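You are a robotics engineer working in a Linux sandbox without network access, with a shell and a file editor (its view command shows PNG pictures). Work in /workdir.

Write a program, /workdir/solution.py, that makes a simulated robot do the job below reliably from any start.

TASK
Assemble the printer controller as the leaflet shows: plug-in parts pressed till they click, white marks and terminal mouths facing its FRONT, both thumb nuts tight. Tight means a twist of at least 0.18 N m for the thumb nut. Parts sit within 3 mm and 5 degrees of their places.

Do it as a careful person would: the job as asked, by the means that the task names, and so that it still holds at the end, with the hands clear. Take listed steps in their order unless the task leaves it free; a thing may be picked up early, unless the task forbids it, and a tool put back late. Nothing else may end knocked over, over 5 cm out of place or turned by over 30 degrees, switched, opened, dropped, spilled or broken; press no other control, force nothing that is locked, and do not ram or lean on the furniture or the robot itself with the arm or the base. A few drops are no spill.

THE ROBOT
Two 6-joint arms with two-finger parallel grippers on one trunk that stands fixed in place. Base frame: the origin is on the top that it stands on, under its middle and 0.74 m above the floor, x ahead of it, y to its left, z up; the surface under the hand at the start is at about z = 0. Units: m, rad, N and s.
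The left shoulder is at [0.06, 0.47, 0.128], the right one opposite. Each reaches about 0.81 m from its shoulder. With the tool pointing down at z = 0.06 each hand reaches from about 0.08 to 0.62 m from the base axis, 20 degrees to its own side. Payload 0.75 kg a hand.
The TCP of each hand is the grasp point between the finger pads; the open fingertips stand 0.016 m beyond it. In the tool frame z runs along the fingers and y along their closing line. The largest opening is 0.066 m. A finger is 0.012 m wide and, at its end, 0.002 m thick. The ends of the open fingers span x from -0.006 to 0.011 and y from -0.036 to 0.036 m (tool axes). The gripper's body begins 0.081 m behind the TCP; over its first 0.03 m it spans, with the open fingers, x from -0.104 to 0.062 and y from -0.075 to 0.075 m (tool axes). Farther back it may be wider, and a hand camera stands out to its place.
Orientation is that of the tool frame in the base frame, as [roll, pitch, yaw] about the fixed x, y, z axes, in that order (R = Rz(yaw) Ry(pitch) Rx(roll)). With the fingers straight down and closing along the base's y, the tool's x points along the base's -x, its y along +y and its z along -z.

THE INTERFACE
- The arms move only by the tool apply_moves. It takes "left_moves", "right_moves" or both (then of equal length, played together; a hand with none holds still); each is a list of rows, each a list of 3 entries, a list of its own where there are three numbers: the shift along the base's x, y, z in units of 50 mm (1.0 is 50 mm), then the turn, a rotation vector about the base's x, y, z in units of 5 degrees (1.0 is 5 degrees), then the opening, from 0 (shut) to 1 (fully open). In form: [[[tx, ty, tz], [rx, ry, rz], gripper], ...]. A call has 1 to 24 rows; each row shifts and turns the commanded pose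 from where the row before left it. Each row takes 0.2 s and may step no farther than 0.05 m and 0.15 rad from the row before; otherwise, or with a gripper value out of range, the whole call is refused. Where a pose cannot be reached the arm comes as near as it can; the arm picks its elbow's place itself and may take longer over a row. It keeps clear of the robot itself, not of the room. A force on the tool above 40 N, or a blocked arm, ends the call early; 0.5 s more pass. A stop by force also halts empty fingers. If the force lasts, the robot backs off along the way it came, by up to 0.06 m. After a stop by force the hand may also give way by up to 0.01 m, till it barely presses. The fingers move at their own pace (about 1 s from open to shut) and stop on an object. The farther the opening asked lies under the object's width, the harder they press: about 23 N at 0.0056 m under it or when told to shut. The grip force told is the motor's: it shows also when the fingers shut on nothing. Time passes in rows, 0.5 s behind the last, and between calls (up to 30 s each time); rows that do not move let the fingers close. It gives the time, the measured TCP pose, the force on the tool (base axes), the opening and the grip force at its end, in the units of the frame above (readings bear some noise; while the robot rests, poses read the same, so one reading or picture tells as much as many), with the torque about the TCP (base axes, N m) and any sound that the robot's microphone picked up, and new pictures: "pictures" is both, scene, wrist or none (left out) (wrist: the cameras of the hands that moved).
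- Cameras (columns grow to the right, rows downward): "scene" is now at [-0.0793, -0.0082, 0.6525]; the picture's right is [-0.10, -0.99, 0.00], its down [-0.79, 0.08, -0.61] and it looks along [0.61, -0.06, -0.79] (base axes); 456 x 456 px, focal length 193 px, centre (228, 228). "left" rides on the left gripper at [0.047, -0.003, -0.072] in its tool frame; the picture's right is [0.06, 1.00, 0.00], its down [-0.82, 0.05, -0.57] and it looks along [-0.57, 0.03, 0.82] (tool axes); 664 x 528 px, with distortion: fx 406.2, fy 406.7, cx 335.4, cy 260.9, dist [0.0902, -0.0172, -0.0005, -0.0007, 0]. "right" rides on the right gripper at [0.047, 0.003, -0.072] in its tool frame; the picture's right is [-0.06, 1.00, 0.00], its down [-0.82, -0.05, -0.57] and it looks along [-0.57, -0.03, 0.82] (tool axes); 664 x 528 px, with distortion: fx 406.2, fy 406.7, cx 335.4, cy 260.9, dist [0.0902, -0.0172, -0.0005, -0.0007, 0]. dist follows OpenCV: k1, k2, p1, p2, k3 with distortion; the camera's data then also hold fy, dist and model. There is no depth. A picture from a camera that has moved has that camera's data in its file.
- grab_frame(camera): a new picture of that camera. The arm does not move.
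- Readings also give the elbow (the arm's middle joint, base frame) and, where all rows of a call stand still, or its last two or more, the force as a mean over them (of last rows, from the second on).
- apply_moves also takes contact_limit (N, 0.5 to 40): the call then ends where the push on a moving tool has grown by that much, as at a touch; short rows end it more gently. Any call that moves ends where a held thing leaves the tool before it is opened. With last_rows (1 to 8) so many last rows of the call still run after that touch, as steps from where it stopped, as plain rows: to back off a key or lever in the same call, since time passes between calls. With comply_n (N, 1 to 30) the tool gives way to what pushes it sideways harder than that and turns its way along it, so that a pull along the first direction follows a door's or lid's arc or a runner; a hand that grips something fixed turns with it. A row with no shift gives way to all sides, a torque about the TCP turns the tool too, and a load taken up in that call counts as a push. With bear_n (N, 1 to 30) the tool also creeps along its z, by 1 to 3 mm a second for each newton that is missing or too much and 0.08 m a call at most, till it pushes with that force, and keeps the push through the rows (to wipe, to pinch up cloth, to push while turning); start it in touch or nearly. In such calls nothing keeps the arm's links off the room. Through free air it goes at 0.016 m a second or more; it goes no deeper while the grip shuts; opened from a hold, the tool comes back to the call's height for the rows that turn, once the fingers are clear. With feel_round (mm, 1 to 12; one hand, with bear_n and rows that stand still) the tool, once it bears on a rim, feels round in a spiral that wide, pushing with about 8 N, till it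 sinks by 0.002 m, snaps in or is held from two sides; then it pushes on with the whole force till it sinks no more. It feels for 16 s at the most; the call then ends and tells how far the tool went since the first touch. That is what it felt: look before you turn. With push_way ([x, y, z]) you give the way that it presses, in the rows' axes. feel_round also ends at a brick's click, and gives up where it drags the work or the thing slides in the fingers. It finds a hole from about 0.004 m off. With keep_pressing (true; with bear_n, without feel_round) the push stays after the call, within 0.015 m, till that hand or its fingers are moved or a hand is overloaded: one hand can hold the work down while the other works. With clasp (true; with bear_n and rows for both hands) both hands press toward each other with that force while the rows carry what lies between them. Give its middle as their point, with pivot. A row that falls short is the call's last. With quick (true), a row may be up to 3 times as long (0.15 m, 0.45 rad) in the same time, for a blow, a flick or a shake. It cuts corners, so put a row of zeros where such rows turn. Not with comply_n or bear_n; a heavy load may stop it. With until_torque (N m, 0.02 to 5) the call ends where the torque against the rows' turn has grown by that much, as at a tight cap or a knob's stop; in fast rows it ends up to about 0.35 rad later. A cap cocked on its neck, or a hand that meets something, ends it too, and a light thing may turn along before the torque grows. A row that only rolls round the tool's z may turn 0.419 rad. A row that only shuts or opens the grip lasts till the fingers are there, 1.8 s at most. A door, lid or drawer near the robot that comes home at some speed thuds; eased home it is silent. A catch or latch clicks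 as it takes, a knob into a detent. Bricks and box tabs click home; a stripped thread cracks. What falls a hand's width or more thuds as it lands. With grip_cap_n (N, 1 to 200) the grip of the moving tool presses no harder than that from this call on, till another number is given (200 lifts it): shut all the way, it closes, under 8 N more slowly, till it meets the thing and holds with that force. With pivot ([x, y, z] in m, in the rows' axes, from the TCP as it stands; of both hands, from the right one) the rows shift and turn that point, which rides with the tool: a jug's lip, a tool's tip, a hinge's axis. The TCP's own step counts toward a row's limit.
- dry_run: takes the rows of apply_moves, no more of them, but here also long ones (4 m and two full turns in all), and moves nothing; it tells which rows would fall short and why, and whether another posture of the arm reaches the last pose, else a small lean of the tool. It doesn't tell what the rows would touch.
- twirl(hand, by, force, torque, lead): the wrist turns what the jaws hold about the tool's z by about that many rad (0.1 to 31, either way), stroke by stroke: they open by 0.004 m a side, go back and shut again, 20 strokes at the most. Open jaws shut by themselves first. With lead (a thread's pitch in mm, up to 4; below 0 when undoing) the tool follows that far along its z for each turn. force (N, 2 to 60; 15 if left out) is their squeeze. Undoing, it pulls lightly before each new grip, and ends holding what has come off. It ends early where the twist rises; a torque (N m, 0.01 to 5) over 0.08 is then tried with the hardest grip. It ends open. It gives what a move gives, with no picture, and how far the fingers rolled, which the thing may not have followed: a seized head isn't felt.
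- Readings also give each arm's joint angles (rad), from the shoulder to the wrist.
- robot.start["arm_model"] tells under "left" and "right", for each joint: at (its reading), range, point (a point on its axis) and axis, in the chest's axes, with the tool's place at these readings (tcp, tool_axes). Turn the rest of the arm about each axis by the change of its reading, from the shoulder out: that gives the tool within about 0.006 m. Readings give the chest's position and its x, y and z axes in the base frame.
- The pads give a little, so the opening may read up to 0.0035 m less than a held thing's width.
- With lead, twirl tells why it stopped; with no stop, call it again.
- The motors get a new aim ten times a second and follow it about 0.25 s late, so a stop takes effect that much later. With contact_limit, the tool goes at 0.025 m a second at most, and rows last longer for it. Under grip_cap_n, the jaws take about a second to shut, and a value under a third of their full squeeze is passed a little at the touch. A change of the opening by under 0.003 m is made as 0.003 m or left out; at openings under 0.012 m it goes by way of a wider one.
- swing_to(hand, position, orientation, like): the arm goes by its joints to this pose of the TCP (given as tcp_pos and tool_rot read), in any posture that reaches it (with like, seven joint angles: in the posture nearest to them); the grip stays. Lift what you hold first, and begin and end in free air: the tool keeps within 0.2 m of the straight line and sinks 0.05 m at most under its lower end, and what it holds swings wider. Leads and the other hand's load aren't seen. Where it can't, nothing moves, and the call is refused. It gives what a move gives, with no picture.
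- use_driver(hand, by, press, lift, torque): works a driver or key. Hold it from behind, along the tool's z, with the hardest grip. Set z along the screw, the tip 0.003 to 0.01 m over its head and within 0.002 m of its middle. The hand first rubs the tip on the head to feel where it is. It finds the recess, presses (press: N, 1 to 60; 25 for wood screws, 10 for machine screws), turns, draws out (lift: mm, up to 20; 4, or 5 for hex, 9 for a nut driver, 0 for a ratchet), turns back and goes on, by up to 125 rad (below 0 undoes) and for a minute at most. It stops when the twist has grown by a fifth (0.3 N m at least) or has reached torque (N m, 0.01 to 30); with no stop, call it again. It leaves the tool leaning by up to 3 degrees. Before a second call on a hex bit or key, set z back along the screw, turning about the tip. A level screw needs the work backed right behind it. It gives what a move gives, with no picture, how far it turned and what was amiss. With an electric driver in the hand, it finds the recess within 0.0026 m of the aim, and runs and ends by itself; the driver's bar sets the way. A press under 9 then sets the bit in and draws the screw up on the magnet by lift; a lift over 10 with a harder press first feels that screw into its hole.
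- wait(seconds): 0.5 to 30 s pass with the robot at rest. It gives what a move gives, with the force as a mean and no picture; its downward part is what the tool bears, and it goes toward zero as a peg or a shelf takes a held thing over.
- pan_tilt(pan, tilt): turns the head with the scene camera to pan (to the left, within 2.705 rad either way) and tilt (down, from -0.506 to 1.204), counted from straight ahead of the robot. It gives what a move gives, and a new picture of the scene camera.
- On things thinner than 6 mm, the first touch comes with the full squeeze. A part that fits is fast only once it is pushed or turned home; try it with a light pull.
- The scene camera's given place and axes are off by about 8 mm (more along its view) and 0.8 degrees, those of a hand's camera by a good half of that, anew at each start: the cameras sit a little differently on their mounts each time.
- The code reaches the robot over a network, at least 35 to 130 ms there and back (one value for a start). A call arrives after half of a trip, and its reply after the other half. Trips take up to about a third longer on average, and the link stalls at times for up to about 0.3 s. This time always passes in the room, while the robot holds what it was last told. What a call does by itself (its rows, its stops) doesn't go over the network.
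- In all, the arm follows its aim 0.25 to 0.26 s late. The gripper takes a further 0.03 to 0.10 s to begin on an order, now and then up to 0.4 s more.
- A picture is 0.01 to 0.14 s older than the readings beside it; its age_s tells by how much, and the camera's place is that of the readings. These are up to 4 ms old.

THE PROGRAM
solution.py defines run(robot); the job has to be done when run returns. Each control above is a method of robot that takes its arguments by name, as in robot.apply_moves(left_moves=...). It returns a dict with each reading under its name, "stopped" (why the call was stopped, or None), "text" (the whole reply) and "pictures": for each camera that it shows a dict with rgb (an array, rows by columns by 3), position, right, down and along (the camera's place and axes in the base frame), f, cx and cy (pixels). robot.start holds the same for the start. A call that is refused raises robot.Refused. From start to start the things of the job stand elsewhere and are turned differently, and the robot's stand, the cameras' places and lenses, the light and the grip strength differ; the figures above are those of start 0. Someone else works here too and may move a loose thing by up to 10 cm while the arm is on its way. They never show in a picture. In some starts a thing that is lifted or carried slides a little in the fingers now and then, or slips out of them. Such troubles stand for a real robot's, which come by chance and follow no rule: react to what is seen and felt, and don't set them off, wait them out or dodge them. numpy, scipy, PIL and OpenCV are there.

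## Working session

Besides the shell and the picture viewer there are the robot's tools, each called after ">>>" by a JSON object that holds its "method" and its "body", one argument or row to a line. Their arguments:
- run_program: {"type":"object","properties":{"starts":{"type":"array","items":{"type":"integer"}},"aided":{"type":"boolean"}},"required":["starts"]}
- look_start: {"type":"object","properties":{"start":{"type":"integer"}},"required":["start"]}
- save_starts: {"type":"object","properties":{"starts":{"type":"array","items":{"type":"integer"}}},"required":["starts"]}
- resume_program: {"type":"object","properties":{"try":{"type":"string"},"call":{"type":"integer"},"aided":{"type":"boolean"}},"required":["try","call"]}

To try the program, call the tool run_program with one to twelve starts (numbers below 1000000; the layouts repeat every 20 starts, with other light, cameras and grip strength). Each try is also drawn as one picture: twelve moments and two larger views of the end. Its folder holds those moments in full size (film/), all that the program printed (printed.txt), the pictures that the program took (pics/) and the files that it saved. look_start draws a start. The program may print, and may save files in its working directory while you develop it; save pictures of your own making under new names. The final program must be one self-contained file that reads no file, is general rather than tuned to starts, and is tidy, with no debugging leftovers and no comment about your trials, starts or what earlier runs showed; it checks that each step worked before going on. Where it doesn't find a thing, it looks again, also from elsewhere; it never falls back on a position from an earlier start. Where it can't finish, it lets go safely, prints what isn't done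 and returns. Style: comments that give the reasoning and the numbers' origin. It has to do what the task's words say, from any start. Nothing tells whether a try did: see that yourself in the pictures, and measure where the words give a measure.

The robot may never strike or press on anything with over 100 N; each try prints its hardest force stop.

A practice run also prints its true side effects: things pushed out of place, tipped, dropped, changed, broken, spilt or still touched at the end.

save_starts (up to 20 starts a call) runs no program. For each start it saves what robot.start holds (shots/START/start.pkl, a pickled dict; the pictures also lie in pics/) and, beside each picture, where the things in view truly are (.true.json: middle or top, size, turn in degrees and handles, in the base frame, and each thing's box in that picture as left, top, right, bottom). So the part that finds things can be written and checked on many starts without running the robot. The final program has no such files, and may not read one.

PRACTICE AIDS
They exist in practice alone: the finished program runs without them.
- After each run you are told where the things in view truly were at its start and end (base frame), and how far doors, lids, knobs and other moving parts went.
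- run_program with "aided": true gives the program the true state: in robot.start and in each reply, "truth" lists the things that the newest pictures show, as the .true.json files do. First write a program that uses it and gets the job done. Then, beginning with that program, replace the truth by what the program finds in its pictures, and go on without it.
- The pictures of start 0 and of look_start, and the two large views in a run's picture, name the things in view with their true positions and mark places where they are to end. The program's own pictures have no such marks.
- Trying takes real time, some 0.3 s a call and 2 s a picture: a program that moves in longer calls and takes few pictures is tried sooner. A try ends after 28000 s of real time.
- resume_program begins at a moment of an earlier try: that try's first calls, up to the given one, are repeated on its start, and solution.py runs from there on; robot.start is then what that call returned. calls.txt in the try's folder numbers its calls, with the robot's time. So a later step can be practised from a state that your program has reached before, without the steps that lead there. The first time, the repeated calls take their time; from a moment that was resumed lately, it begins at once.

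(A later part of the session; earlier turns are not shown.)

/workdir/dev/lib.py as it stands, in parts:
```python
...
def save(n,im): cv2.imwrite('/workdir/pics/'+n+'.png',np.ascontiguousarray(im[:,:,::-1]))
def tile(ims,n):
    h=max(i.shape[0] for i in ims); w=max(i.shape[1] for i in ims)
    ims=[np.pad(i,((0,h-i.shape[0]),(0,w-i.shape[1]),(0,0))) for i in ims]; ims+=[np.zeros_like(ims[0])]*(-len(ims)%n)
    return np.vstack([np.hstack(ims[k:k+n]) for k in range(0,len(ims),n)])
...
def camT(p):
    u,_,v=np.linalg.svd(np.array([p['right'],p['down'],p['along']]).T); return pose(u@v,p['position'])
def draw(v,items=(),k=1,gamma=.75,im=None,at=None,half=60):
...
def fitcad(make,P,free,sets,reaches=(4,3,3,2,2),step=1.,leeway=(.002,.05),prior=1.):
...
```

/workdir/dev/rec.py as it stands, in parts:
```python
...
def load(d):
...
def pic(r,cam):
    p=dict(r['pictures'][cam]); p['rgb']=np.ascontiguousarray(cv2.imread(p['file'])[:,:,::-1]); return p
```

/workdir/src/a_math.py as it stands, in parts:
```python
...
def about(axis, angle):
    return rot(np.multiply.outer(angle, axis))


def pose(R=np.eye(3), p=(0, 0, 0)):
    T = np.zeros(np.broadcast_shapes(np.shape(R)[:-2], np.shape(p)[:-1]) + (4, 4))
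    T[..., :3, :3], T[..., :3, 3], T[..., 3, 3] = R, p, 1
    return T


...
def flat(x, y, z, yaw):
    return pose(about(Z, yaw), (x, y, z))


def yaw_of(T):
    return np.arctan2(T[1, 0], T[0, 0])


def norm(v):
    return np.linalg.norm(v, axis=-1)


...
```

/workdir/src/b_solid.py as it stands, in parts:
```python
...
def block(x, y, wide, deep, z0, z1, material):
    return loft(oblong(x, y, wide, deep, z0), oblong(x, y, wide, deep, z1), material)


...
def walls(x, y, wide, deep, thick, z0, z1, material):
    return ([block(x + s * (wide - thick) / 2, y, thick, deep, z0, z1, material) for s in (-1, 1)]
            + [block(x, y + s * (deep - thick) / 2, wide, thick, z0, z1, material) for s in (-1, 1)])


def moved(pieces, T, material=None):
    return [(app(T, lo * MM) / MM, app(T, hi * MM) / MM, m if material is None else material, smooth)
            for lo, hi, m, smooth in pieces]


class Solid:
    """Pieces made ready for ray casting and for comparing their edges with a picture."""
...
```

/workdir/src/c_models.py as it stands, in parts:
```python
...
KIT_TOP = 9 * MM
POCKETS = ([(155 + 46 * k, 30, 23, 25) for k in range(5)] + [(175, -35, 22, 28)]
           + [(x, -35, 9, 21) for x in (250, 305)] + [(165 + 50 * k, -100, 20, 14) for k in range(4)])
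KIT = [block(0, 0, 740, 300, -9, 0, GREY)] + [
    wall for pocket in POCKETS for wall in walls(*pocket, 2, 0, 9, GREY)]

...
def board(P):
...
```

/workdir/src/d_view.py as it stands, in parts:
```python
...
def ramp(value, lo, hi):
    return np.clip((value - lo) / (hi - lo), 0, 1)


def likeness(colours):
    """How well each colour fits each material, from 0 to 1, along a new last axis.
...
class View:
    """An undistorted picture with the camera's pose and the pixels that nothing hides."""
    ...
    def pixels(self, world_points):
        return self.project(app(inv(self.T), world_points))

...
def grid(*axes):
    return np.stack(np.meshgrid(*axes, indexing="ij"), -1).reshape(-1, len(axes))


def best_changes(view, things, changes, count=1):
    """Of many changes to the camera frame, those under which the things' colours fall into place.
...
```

View /workdir/pics/a.png

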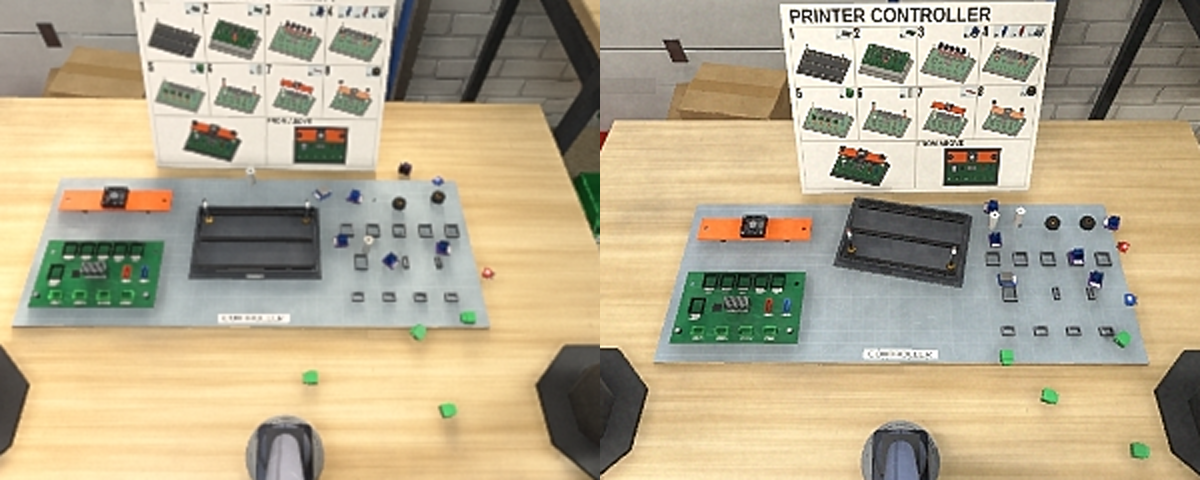

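```bash
cd /workdir; python - <<'E'
s=open('src/c_models.py').read()
s=s.replace("wall for pocket in POCKETS for wall in walls(*pocket, 2, 0, 9, GREY)]","wall for pocket in POCKETS for wall in walls(*pocket, 2, 0, 9, DARK)]")
open('src/c_models.py','w').write(s)
E
cat > src/e_overview.py <<'E'


# --------------------------------------------------------------- overview

def given_pose(picture):
    u, _, v = np.linalg.svd(np.array([picture["right"], picture["down"], picture["along"]]).T)
    return pose(u @ v, picture["position"])


def overview(picture):
    """Rough poses of the large things from the head camera; half turns are left open.

    The picture is laid flat on the level of each thing's top, and an oblong of
    its size is tried at every place and turn against the pixels of its colour.
    """
    view, cell = View(picture, given_pose(picture)), 4 * MM
    xs, ys = np.arange(0, .8, cell), np.arange(-.64, .64, cell)

    def laid_flat(z):
        return view.colours(view.pixels(grid(xs, ys, [z]))).reshape(len(xs), len(ys), 3)

    def oblong_in(match, wide, deep, z):
        half = int(np.hypot(wide, deep) / 2 * MM / cell) + 5
        spots, tried = np.mgrid[-half:half + 1, -half:half + 1].T.swapaxes(0, 1) * cell / MM, []
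        for yaw in np.arange(-180, 0, 2) * DEG:
            out = (abs(spots @ about(Z, yaw)[:2, :2]) - [wide / 2, deep / 2]).max(-1)
            inside, rim = ramp(out, 2, -2), ramp(out, -2, 2) * (out < 16)
            merit = cv2.filter2D(np.float32(match), -1, inside / inside.sum() - rim / rim.sum(),
                                 borderType=cv2.BORDER_CONSTANT)
            i, j = np.unravel_index(merit.argmax(), merit.shape)
            tried.append((merit[i, j], xs[i], ys[j], yaw))
        merit, x, y, yaw = max(tried)
        return flat(x, y, z, yaw) if merit > .25 else None

    # Most of what lies within reach is table, and most of the rest is the bluer kit board.
    colours = laid_flat(KIT_TOP)
    near = (xs[:, None] < .56) & (abs(ys) < .5)
    blueness = (colours[..., 2] - colours[..., 0]) / (colours.sum(2) + .1)
    table, other = np.percentile(blueness[near], [25, 85])
    off_table = ramp(blueness, .7 * table + .3 * other, .3 * table + .7 * other)
    view.white = view.white * np.float32(np.median(colours[near & (off_table > .9)], 0))
    low, high = likeness(laid_flat(.018)), likeness(laid_flat(.023))
    found = {"kit": oblong_in(off_table, 740, 300, KIT_TOP)}
    if found["kit"] is None:
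        return None
    on_kit = (abs(app(inv(found["kit"]), grid(xs, ys, [0]))[:, :2]) < [.44, .2]).all(1).reshape(near.shape)
    found["chassis"] = oblong_in(low[..., DARK] * on_kit, 216, 148, KIT_TOP)
    found["board"] = oblong_in(low[..., GREEN] * on_kit, 192, 124, .021)
    found["bridge"] = oblong_in(high[..., RED] * on_kit, 192, 44, .019)
    return None if any(T is None for T in found.values()) else (view, found)
E
cd dev; cat > g2.py <<'E'
from lib import *
ims=[]; sets=[]
for s in (2,4,5,6,8,10,13,16,18,19):
    L=load(f'009_start{s}'); r=[r for r in L if r['tag']=='scene'][0]; t=time.time()
    v,f=overview(pic(r,'scene')); tr={t['name']:t for r in L for t in r.get('truth',[])}
    tr.update({t['name']:t for t in r['truth']})
    print(s,v.white,'%.1f'%(time.time()-t),*[np.r_[(f[k][:2,3]-tr[n]['centre'][:2])/MM,(yaw_of(f[k])/DEG-tr[n]['yaw']+90)%180-90].round() for k,n in (('kit','controller kit board'),('chassis','controller chassis'),('board','main board'),('bridge','fan bridge'))])
    sets.append((v,f))
pickle.dump([(v.T,f,v.white) for v,f in sets],open('/tmp/ov.pkl','wb'))
def leaf(P): return moved([block(0,0,P['w'],2,0,P['h'],WHITE)],pose(about(X,-P['a']*DEG)))
ss=[]
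for v,f in sets:
    best=[]
    for a in (15,25,35):
        S=Solid(leaf(dict(w=380,h=280,a=a)),4); T=f['kit']@pose(p=[0,.19,-.009]); g=np.arange(-.08,.08,.004)
        ch=inv(v.T)@pose(p=grid(g,g,[0]))@v.T; T=v.T@best_changes(v,[(S,T)],ch)[0]@inv(v.T)@T
        if a==25: ss.append([[v],T,None,(.02,.02,1e-5,1e-5,1e-5,.05)])
P=fitcad(leaf,dict(w=380,h=280,a=25),['w','h','a'],ss,(10,8,6,4,3,3,2),4,prior=30)
for (v,f),st in zip(sets,ss): print((inv(f['kit'])@st[1])[:3,3]/MM,st[1][:3,3]/MM,yaw_of(st[1])/DEG)
save('a',tile([draw(st[0][0],[(Solid(leaf(P),4),st[1])],2)[140:460,250:650] for st in ss[:3]],3))
E
python g2.py
```

```text
2 [126. 132. 129.] 1.5 [  9. -30.  10.] [28. 10.  2.] [18. 24.  2.] [23. 25.  0.]
4 [ 98. 111. 111.] 1.5 [-6. -6.  0.] [-7. -2.  0.] [-7. -3.  0.] [-10.  -4.   0.]Traceback (most recent call last):
  File "/workdir/dev/g2.py", line 5, in <module>
    v,f=overview(pic(r,'scene')); tr={t['name']:t for r in L for t in r.get('truth',[])}
    ^^^
TypeError: cannot unpack non-iterable NoneType object
```

View /workdir/pics/a.png

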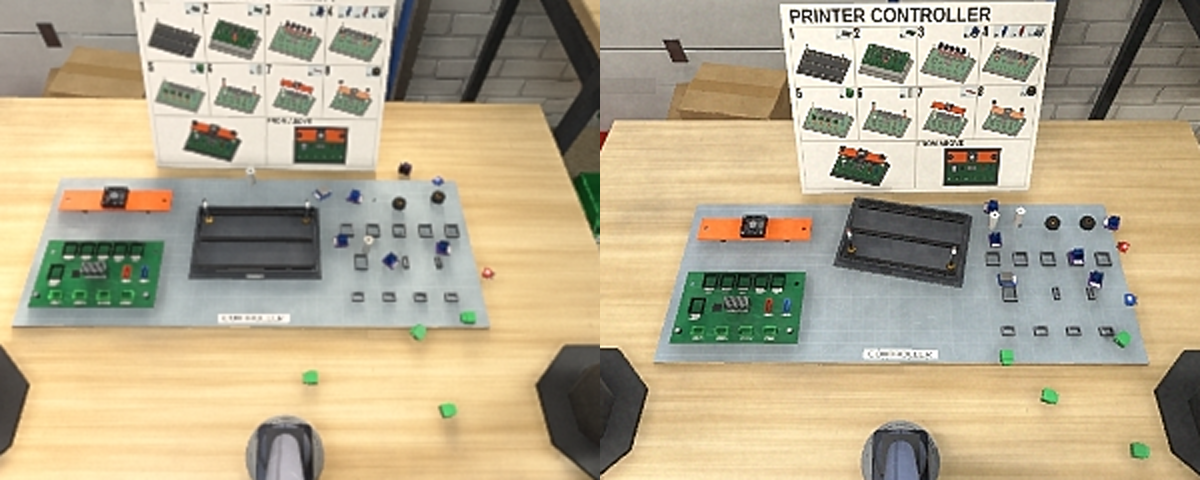

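```bash
cd /workdir; python - <<'E'
s=open('src/e_overview.py').read()
a=s.index("    # Most of what lies"); b=s.index("    low, high =")
s=s[:a]+'''    # Most of what lies within reach is table, and most of the rest is the kit board.
    colours = laid_flat(KIT_TOP)
    near = (xs[:, None] < .56) & (abs(ys) < .46)
    tint = colours / (colours.sum(2, keepdims=True) + .05)
    bright = near & (colours.sum(2) > np.percentile(colours.sum(2)[near], 65))
    off_table = ramp(norm(tint - np.median(tint[bright], 0)), .03, .06)
    view.white = view.white * np.float32(np.median(colours[near & (off_table > .9)], 0))
    DBG.append(off_table)
'''+s[b:]
s+="DBG=[]\n"
open('src/e_overview.py','w').write(s)
E
cd dev; cat > g3.py <<'E'
from lib import *
for s in (2,4,5,6,8,10,13,16,18,19):
    L=load(f'009_start{s}'); r=[r for r in L if r['tag']=='scene'][0]; t=time.time()
    o=overview(pic(r,'scene')); print(s,o and o[0].white)
save('a',tile([np.uint8(255*np.dstack([d]*3))[::-1,::-1] for d in DBG],4))
E
python g3.py
```

```text
2 None
4 [103. 113. 112.]
5 None
6 [139. 155. 154.]
8 [148. 153. 150.]
10 [127. 130. 119.]
13 [151. 156. 155.]
16 None
18 [135. 141. 134.]
19 [174. 174. 178.]
```

View /workdir/pics/a.png

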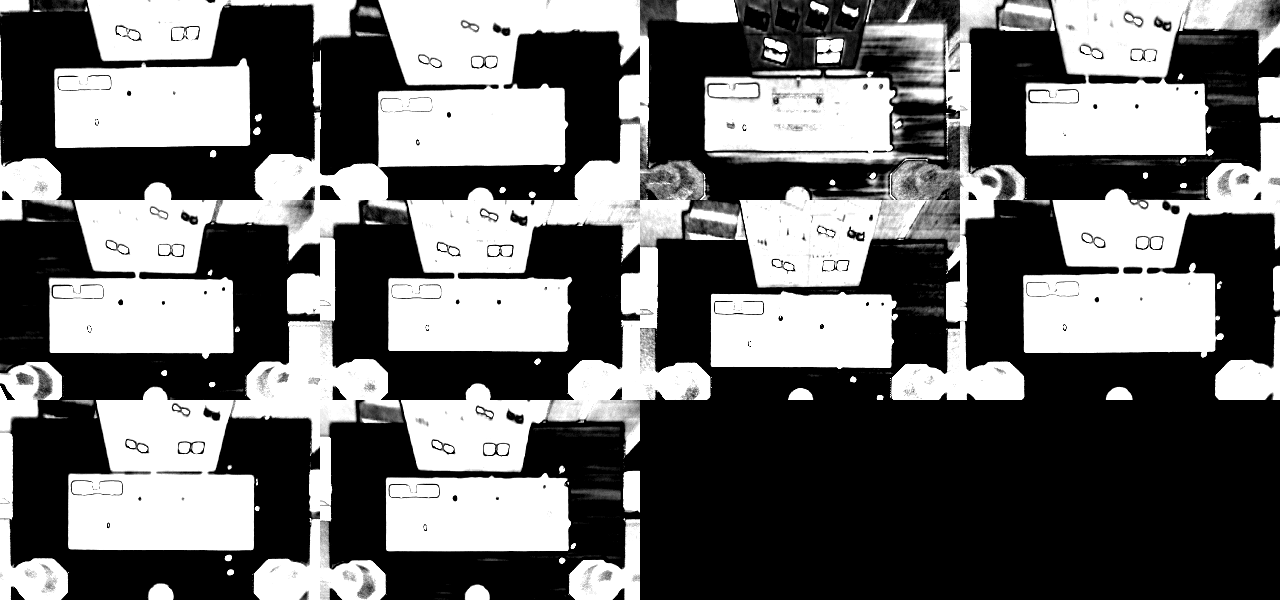

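```bash
cd /workdir/dev; cat > g3.py <<'E'
from lib import *
ims=[]
for s in (2,5,16):
    L=load(f'009_start{s}'); r=[r for r in L if r['tag']=='scene'][0]; im=pic(r,'scene')['rgb']; ims.append(cv2.resize(im[130:300,80:380],None,fx=1.4,fy=1.4))
for s in (2,4,5,6,8,10,13,16,18,19):
    L=load(f'009_start{s}'); r=[r for r in L if r['tag']=='scene'][0]; p=pic(r,'scene'); v=View(p,given_pose(p),(1,1,1))
    tr={t['name']:t for r in L for t in r.get('truth',[])}; out=[]
    k=np.array(tr['controller kit board']['centre'])
    for c in (k+[-.12,0,0],k+[-.22,.2,0],np.array(tr['controller chassis']['centre'])-[0,0,.03],np.array(tr['main board']['centre'])+[0,.03,-.01],np.array(tr['fan bridge']['centre'])+[0,.06,0]):
        g=np.arange(-.012,.0121,.004); out.append(np.median(v.colours(v.pixels(c+grid(g,g,[0]))),0).astype(int))
    print(s,*out)
save('a',tile(ims,3))
E
python g3.py
```

```text
2 [184 184 175] [226 192 137] [79 80 80] [41 85 55] [168 109  71]
4 [122 138 140] [159 143 103] [48 52 54] [43 68 52] [195  99  47]
5 [198 197 190] [254 238 172] [73 68 66] [ 76 105  79] [254 178 106]
6 [169 191 193] [245 229 168] [75 82 85] [ 67 104  80] [234 227 212]Traceback (most recent call last):
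  File "/workdir/dev/g3.py", line 8, in <module>
    k=np.array(tr['controller kit board']['centre'])
               ~~^^^^^^^^^^^^^^^^^^^^^^^^
KeyError: 'controller kit board'
```

View /workdir/pics/a.png

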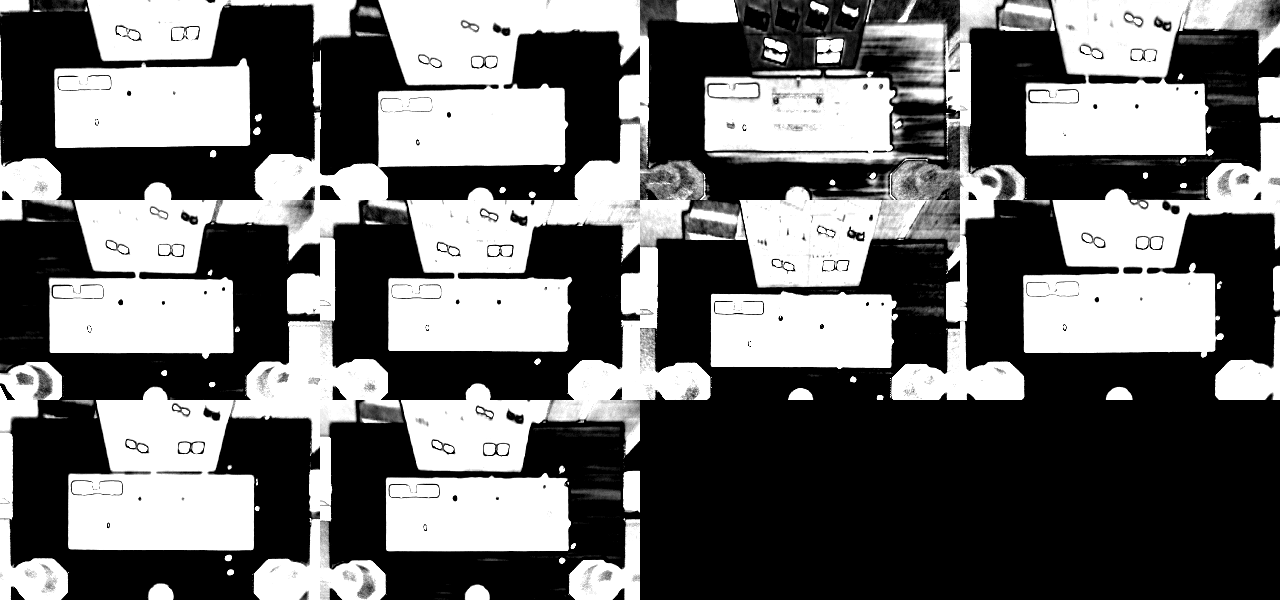

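```bash
cd /workdir; python - <<'E'
s=open('src/e_overview.py').read()
a=s.index("    # Most of what lies"); b=s.index('    found["chassis"]')
s=s[:a]+'''    # About half of what lies within reach is wooden table, the warmer half.
    colours = laid_flat(KIT_TOP)
    near = (xs[:, None] < .56) & (abs(ys) < .46)
    tint = colours / (colours.sum(2, keepdims=True) + .05)
    warmth = tint[..., 0] - tint[..., 2]
    table = np.median(tint[near & (warmth > np.percentile(warmth[near], 60))], 0)
    found = {"kit": oblong_in(ramp(norm(tint - table), .03, .06), 740, 300, KIT_TOP)}
    if found["kit"] is None:
        return None
    out = (abs(app(inv(found["kit"]), grid(xs, ys, [0]))[:, :2]) - [.37, .15]).max(1).reshape(near.shape)
    view.white, on_kit = view.white * bare_colour(colours[out < 0]), out < .06
    low, high = likeness(laid_flat(.018)), likeness(laid_flat(.023))
'''+s[b:]
s=s.replace("DBG=[]\n","").replace('''def overview(''','''def bare_colour(colours):
    """The kit board's own colour among pixels on it: the things on it are darker."""
    light = colours.min(1)
    low, high = np.percentile(light, [55, 90])
    return np.float32(np.median(colours[(light >= low) & (light <= high)], 0))


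def overview(''')
open('src/e_overview.py','w').write(s)
E
cd dev; sed -i "s/(('kit','controller kit board'),/(/" g2.py; sed -i "s/    sets.append((v,f))/    sets.append((v,f)); print('   kit',f['kit'][:2,3],yaw_of(f['kit'])\/DEG)/" g2.py; python g2.py
```

```text
Traceback (most recent call last):
  File "/workdir/dev/g2.py", line 5, in <module>
    v,f=overview(pic(r,'scene')); tr={t['name']:t for r in L for t in r.get('truth',[])}
    ^^^
TypeError: cannot unpack non-iterable NoneType object
```

```bash
cd /workdir/dev; sed -i 's/        return flat(x, y, z, yaw) if merit > .25 else None/        print(wide,deep,round(merit,2),end="; ")\n&/' ../src/e_overview.py; cat > g3.py <<'E'
from lib import *
for s in (2,4,5,6,8,10,13,16,18,19):
    L=load(f'009_start{s}'); r=[r for r in L if r['tag']=='scene'][0]; t=time.time()
    o=overview(pic(r,'scene')); print(s,o and o[0].white)
E
python g3.py
```

```text
740 300 0.51; 216 148 0.26; 192 124 0.16; 192 44 0.23; 2 None
740 300 0.72; 216 148 0.72; 192 124 0.73; 192 44 0.73; 4 [110. 125. 126.]
740 300 0.76; 216 148 0.74; 192 124 0.76; 192 44 0.26; 5 [187. 188. 179.]
740 300 0.86; 216 148 0.82; 192 124 0.81; 192 44 0.48; 6 [173.  192.5 190. ]
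740 300 0.89; 216 148 0.79; 192 124 0.74; 192 44 0.52; 8 [175. 182. 177.]
740 300 0.93; 216 148 0.72; 192 124 0.77; 192 44 0.71; 10 [136. 143. 135.]
740 300 0.94; 216 148 0.77; 192 124 0.81; 192 44 0.65; 13 [165. 174. 176.]
740 300 0.57; 216 148 0.34; 192 124 0.14; 192 44 0.22; 16 None
740 300 0.76; 216 148 0.74; 192 124 0.78; 192 44 0.71; 18 [143. 152. 147.]
740 300 0.94; 216 148 0.68; 192 124 0.77; 192 44 0.49; 19 [185. 189. 195.]
```

```bash
cd /workdir/dev; cat > g3.py <<'E'
from lib import *
ims=[]
for s in (2,16,5):
    L=load(f'009_start{s}'); r=[r for r in L if r['tag']=='scene'][0]; p=pic(r,'scene'); v=View(p,given_pose(p),(1,1,1))
    xs, ys = np.arange(0, .8, .004), np.arange(-.64, .64, .004); ims.append(np.uint8(v.colours(v.pixels(grid(xs, ys, [.009]))).reshape(len(xs), len(ys), 3))[::-1,::-1])
save('a',tile(ims,3))
E
python g3.py
```

```text
(no output)
```

View /workdir/pics/a.png

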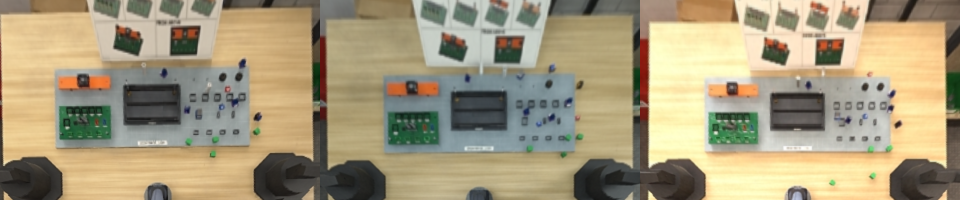

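```bash
cd /workdir; cat > src/e_overview.py <<'E'


# --------------------------------------------------------------- overview
CELL = 4 * MM       # about one pixel of the head camera
TABLE_X, TABLE_Y = np.arange(0, .8, CELL), np.arange(-.64, .64, CELL)


def given_pose(picture):
    u, _, v = np.linalg.svd(np.array([picture["right"], picture["down"], picture["along"]]).T)
    return pose(u @ v, picture["position"])


def bare_colour(colours):
    """The kit board's own colour among pixels on it: the things on it are darker."""
    light = colours.min(1)
    low, high = np.percentile(light, [55, 90])
    return np.float32(np.median(colours[(light >= low) & (light <= high)], 0))


def laid_flat(view, z):
    return view.colours(view.pixels(grid(TABLE_X, TABLE_Y, [z]))).reshape(len(TABLE_X), -1, 3)


def oblong_in(match, wide, deep, z):
    """Merit and pose of the oblong that has the most of the match inside and the least round it."""
    half = int(np.hypot(wide, deep) / 2 * MM / CELL) + 5
    steps, tried = np.arange(-half, half + 1) * CELL / MM, []
    spots = grid(steps, steps).reshape(len(steps), -1, 2)
    for yaw in np.arange(-180, 0, 2) * DEG:
        out = (abs(spots @ about(Z, yaw)[:2, :2]) - [wide / 2, deep / 2]).max(-1)
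        inside, rim = ramp(out, 2, -2), ramp(out, -2, 2) * (out < 16)
        merit = cv2.filter2D(np.float32(match), -1, inside / inside.sum() - rim / rim.sum(),
                             borderType=cv2.BORDER_CONSTANT)
        i, j = np.unravel_index(merit.argmax(), merit.shape)
        tried.append((merit[i, j], TABLE_X[i], TABLE_Y[j], yaw))
    merit, x, y, yaw = max(tried)
    return merit, flat(x, y, z, yaw)


def overview(picture):
    """Rough poses of the large things from the head camera, or None; half turns are left open."""
    near, tried = (TABLE_X[:, None] < .56) & (abs(TABLE_Y) < .46), []
    for farther in (-.04, -.02, 0, .02, .04):       # the camera's place is least sure along its view
        view = View(picture, given_pose(picture) @ pose(p=farther * Z))
        colours = laid_flat(view, KIT_TOP)
        tint = colours / (colours.sum(2, keepdims=True) + .05)
        # About half of what lies within reach is wooden table, the warmer half.
        warmth = tint[..., 0] - tint[..., 2]
        table = np.median(tint[near & (warmth > np.percentile(warmth[near], 60))], 0)
        tried.append((*oblong_in(ramp(norm(tint - table), .03, .06), 740, 300, KIT_TOP), view, colours))
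    merit, kit, view, colours = max(tried, key=lambda t: t[0])
    out = (abs(app(inv(kit), grid(TABLE_X, TABLE_Y, [0]))[:, :2]) - [.37, .15]).max(1).reshape(near.shape)
    view.white = view.white * bare_colour(colours[out < 0])
    view.T = kit @ inv(Fit(Solid(KIT[:1], 4), [view], kit, (4, 3, 2), (.01, .02)).T) @ view.T
    fits = likeness(laid_flat(view, .02)) * (out < .08)[..., None]
    found = {"kit": (merit, kit), "chassis": oblong_in(fits[..., DARK], 216, 148, KIT_TOP),
             "board": oblong_in(fits[..., GREEN], 192, 124, .021),
             "bridge": oblong_in(fits[..., RED] + fits[..., BRASS], 192, 44, .019)}
    if min(merit for merit, _ in found.values()) < .25:
        return None
    return view, {name: T for name, (_, T) in found.items()}
E
cd dev; python g2.py
```

```text
2 [145. 152. 148.] 4.1 [16. 10.  0.] [18. 12.  0.] [19. 13.  0.]
   kit [0.36 0.03] -89.99999999999999
4 [111. 125. 126.] 3.8 [-11. -14.   0.] [ -7. -11.   0.] [ -6. -12.   0.]
   kit [0.29 0.02] -89.99999999999999
5 [189. 189. 180.] 3.8 [-1.  4.  0.] [2. 6. 0.] [3. 6. 0.]
   kit [0.34 0.  ] -89.99999999999999
6 [173.  192.5 190. ] 3.8 [-25.   8.   0.] [-22.  10.   0.] [-21.   6.   0.]
   kit [0.32 0.01] -89.99999999999999
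8 [175. 182. 175.] 3.7 [-13.  14.   0.] [-10.  16.   0.] [-9. 16.  0.]
   kit [0.33 0.06] -89.99999999999999
10 [136. 143. 135.] 3.8 [-5.  4.  0.] [-2.  6.  0.] [-1.  6.  0.]
   kit [0.34 0.  ] -89.99999999999999
13 [165. 174. 176.] 3.8 [-18. -12.  -1.] [-16. -10.   0.] [-15. -10.   0.]
   kit [ 0.28 -0.01] -89.99999999999999
16 [128. 145. 149.] 3.9 [-5. -4.  0.] [-2. -2.  0.] [-1. -2.  0.]
   kit [ 0.34 -0.  ] -89.99999999999999
18 [143. 152. 147.] 3.9 [  3. -12.   0.] [  6. -10.   0.] [  7. -10.   0.]
   kit [ 0.35 -0.01] -89.99999999999999
19 [185. 189. 195.] 3.9 [-5.  8.  0.] [-2. 10.  0.] [-1. 10.  0.]
   kit [0.34 0.01] -89.99999999999999
w=389.12(1.61), h=279.52(0.37), a=28.60(0.89)
agreed [0.75 0.57 0.52 0.74 0.72 0.57 0.72 0.74 0.57 0.75]
[ -0.48 188.31  -9.  ] [552.31  28.48   0.  ] -89.98177036690849
[-22.1  237.16  -9.  ] [525.16  46.1   -0.  ] -90.4740326675971
[-55.63 187.99  -9.  ] [531.99  59.63   0.  ] -89.28527585534904
[-12.66 187.69  -9.  ] [507.69  20.66   0.  ] -92.10369505455525
[ -6.64 184.39  -9.  ] [516.39  70.64   0.  ] -91.26259692201806
[-50.61 241.67  -9.  ] [581.67  54.61  -0.  ] -90.10178180251272
[  9.02 185.74  -9.  ] [461.74 -21.02   0.  ] -89.45537843593472
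[-11.9  188.16  -9.  ] [528.16   7.9    0.  ] -91.80788272264145
[ 39.94 233.32  -9.  ] [581.32 -51.94  -0.  ] -89.65920243329062
[-50.37 183.55  -9.  ] [523.55  58.37   0.  ] -91.31670358255874
```

```bash
cd /workdir/dev; cat > g4.py <<'E'
from lib import *
ov=pickle.load(open('/tmp/ov.pkl','rb')); sets=[]
for s,(T,f,w) in zip((2,4,5,6,8,10,13,16,18,19),ov):
    L=load(f'009_start{s}'); r=[r for r in L if r['tag']=='scene'][0]; sets.append((View(pic(r,'scene'),T,w),f))
def leaf(P): return moved([block(0,0,P['w'],2,0,P['h'],WHITE)],pose(about(X,-P['a']*DEG)))
for a,h in((17,280),(30,305)):
    ss=[[[v],f['kit']@pose(p=[0,.187,-.009]),None,(.02,.02,1e-5,1e-5,1e-5,.05)] for v,f in sets]
    P=fitcad(leaf,dict(w=390,h=h,a=a),['w','h','a'],ss,(12,10,8,6,4,3,3,2),4,prior=30)
    print(np.array([np.r_[(inv(f['kit'])@st[1])[:2,3]/MM,yaw_of(st[1])/DEG] for (v,f),st in zip(sets,ss)]).T.round())
save('a',tile([draw(st[0][0],[(Solid(leaf(P),4),st[1])],2)[120:440,240:660] for st in ss[:3]],3))
E
python g4.py
```

```text
w=426.46(1.00), h=279.59(0.32), a=28.86(0.65)
agreed [0.89 0.56 0.88 0.87 0.87 0.88 0.83 0.89 0.89 0.9 ]
[[ 19. -16.  18.   4.  12. -18.  27.   7.   7. -31.]
 [188. 180. 189. 188. 184. 183. 186. 188. 174. 183.]
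 [-90. -91. -89. -92. -91. -90. -89. -92. -90. -91.]]
w=426.54(0.95), h=305.12(0.29), a=29.01(0.56)
agreed [1.   0.62 0.97 0.97 0.99 0.99 1.   0.99 0.99 1.  ]
[[ 19.  -7.  19.   4.  12. -18.  28.   7.   7. -31.]
 [188. 181. 189. 187. 184. 183. 186. 188. 174. 183.]
 [-90. -91. -89. -92. -91. -90. -89. -92. -89. -91.]]
```

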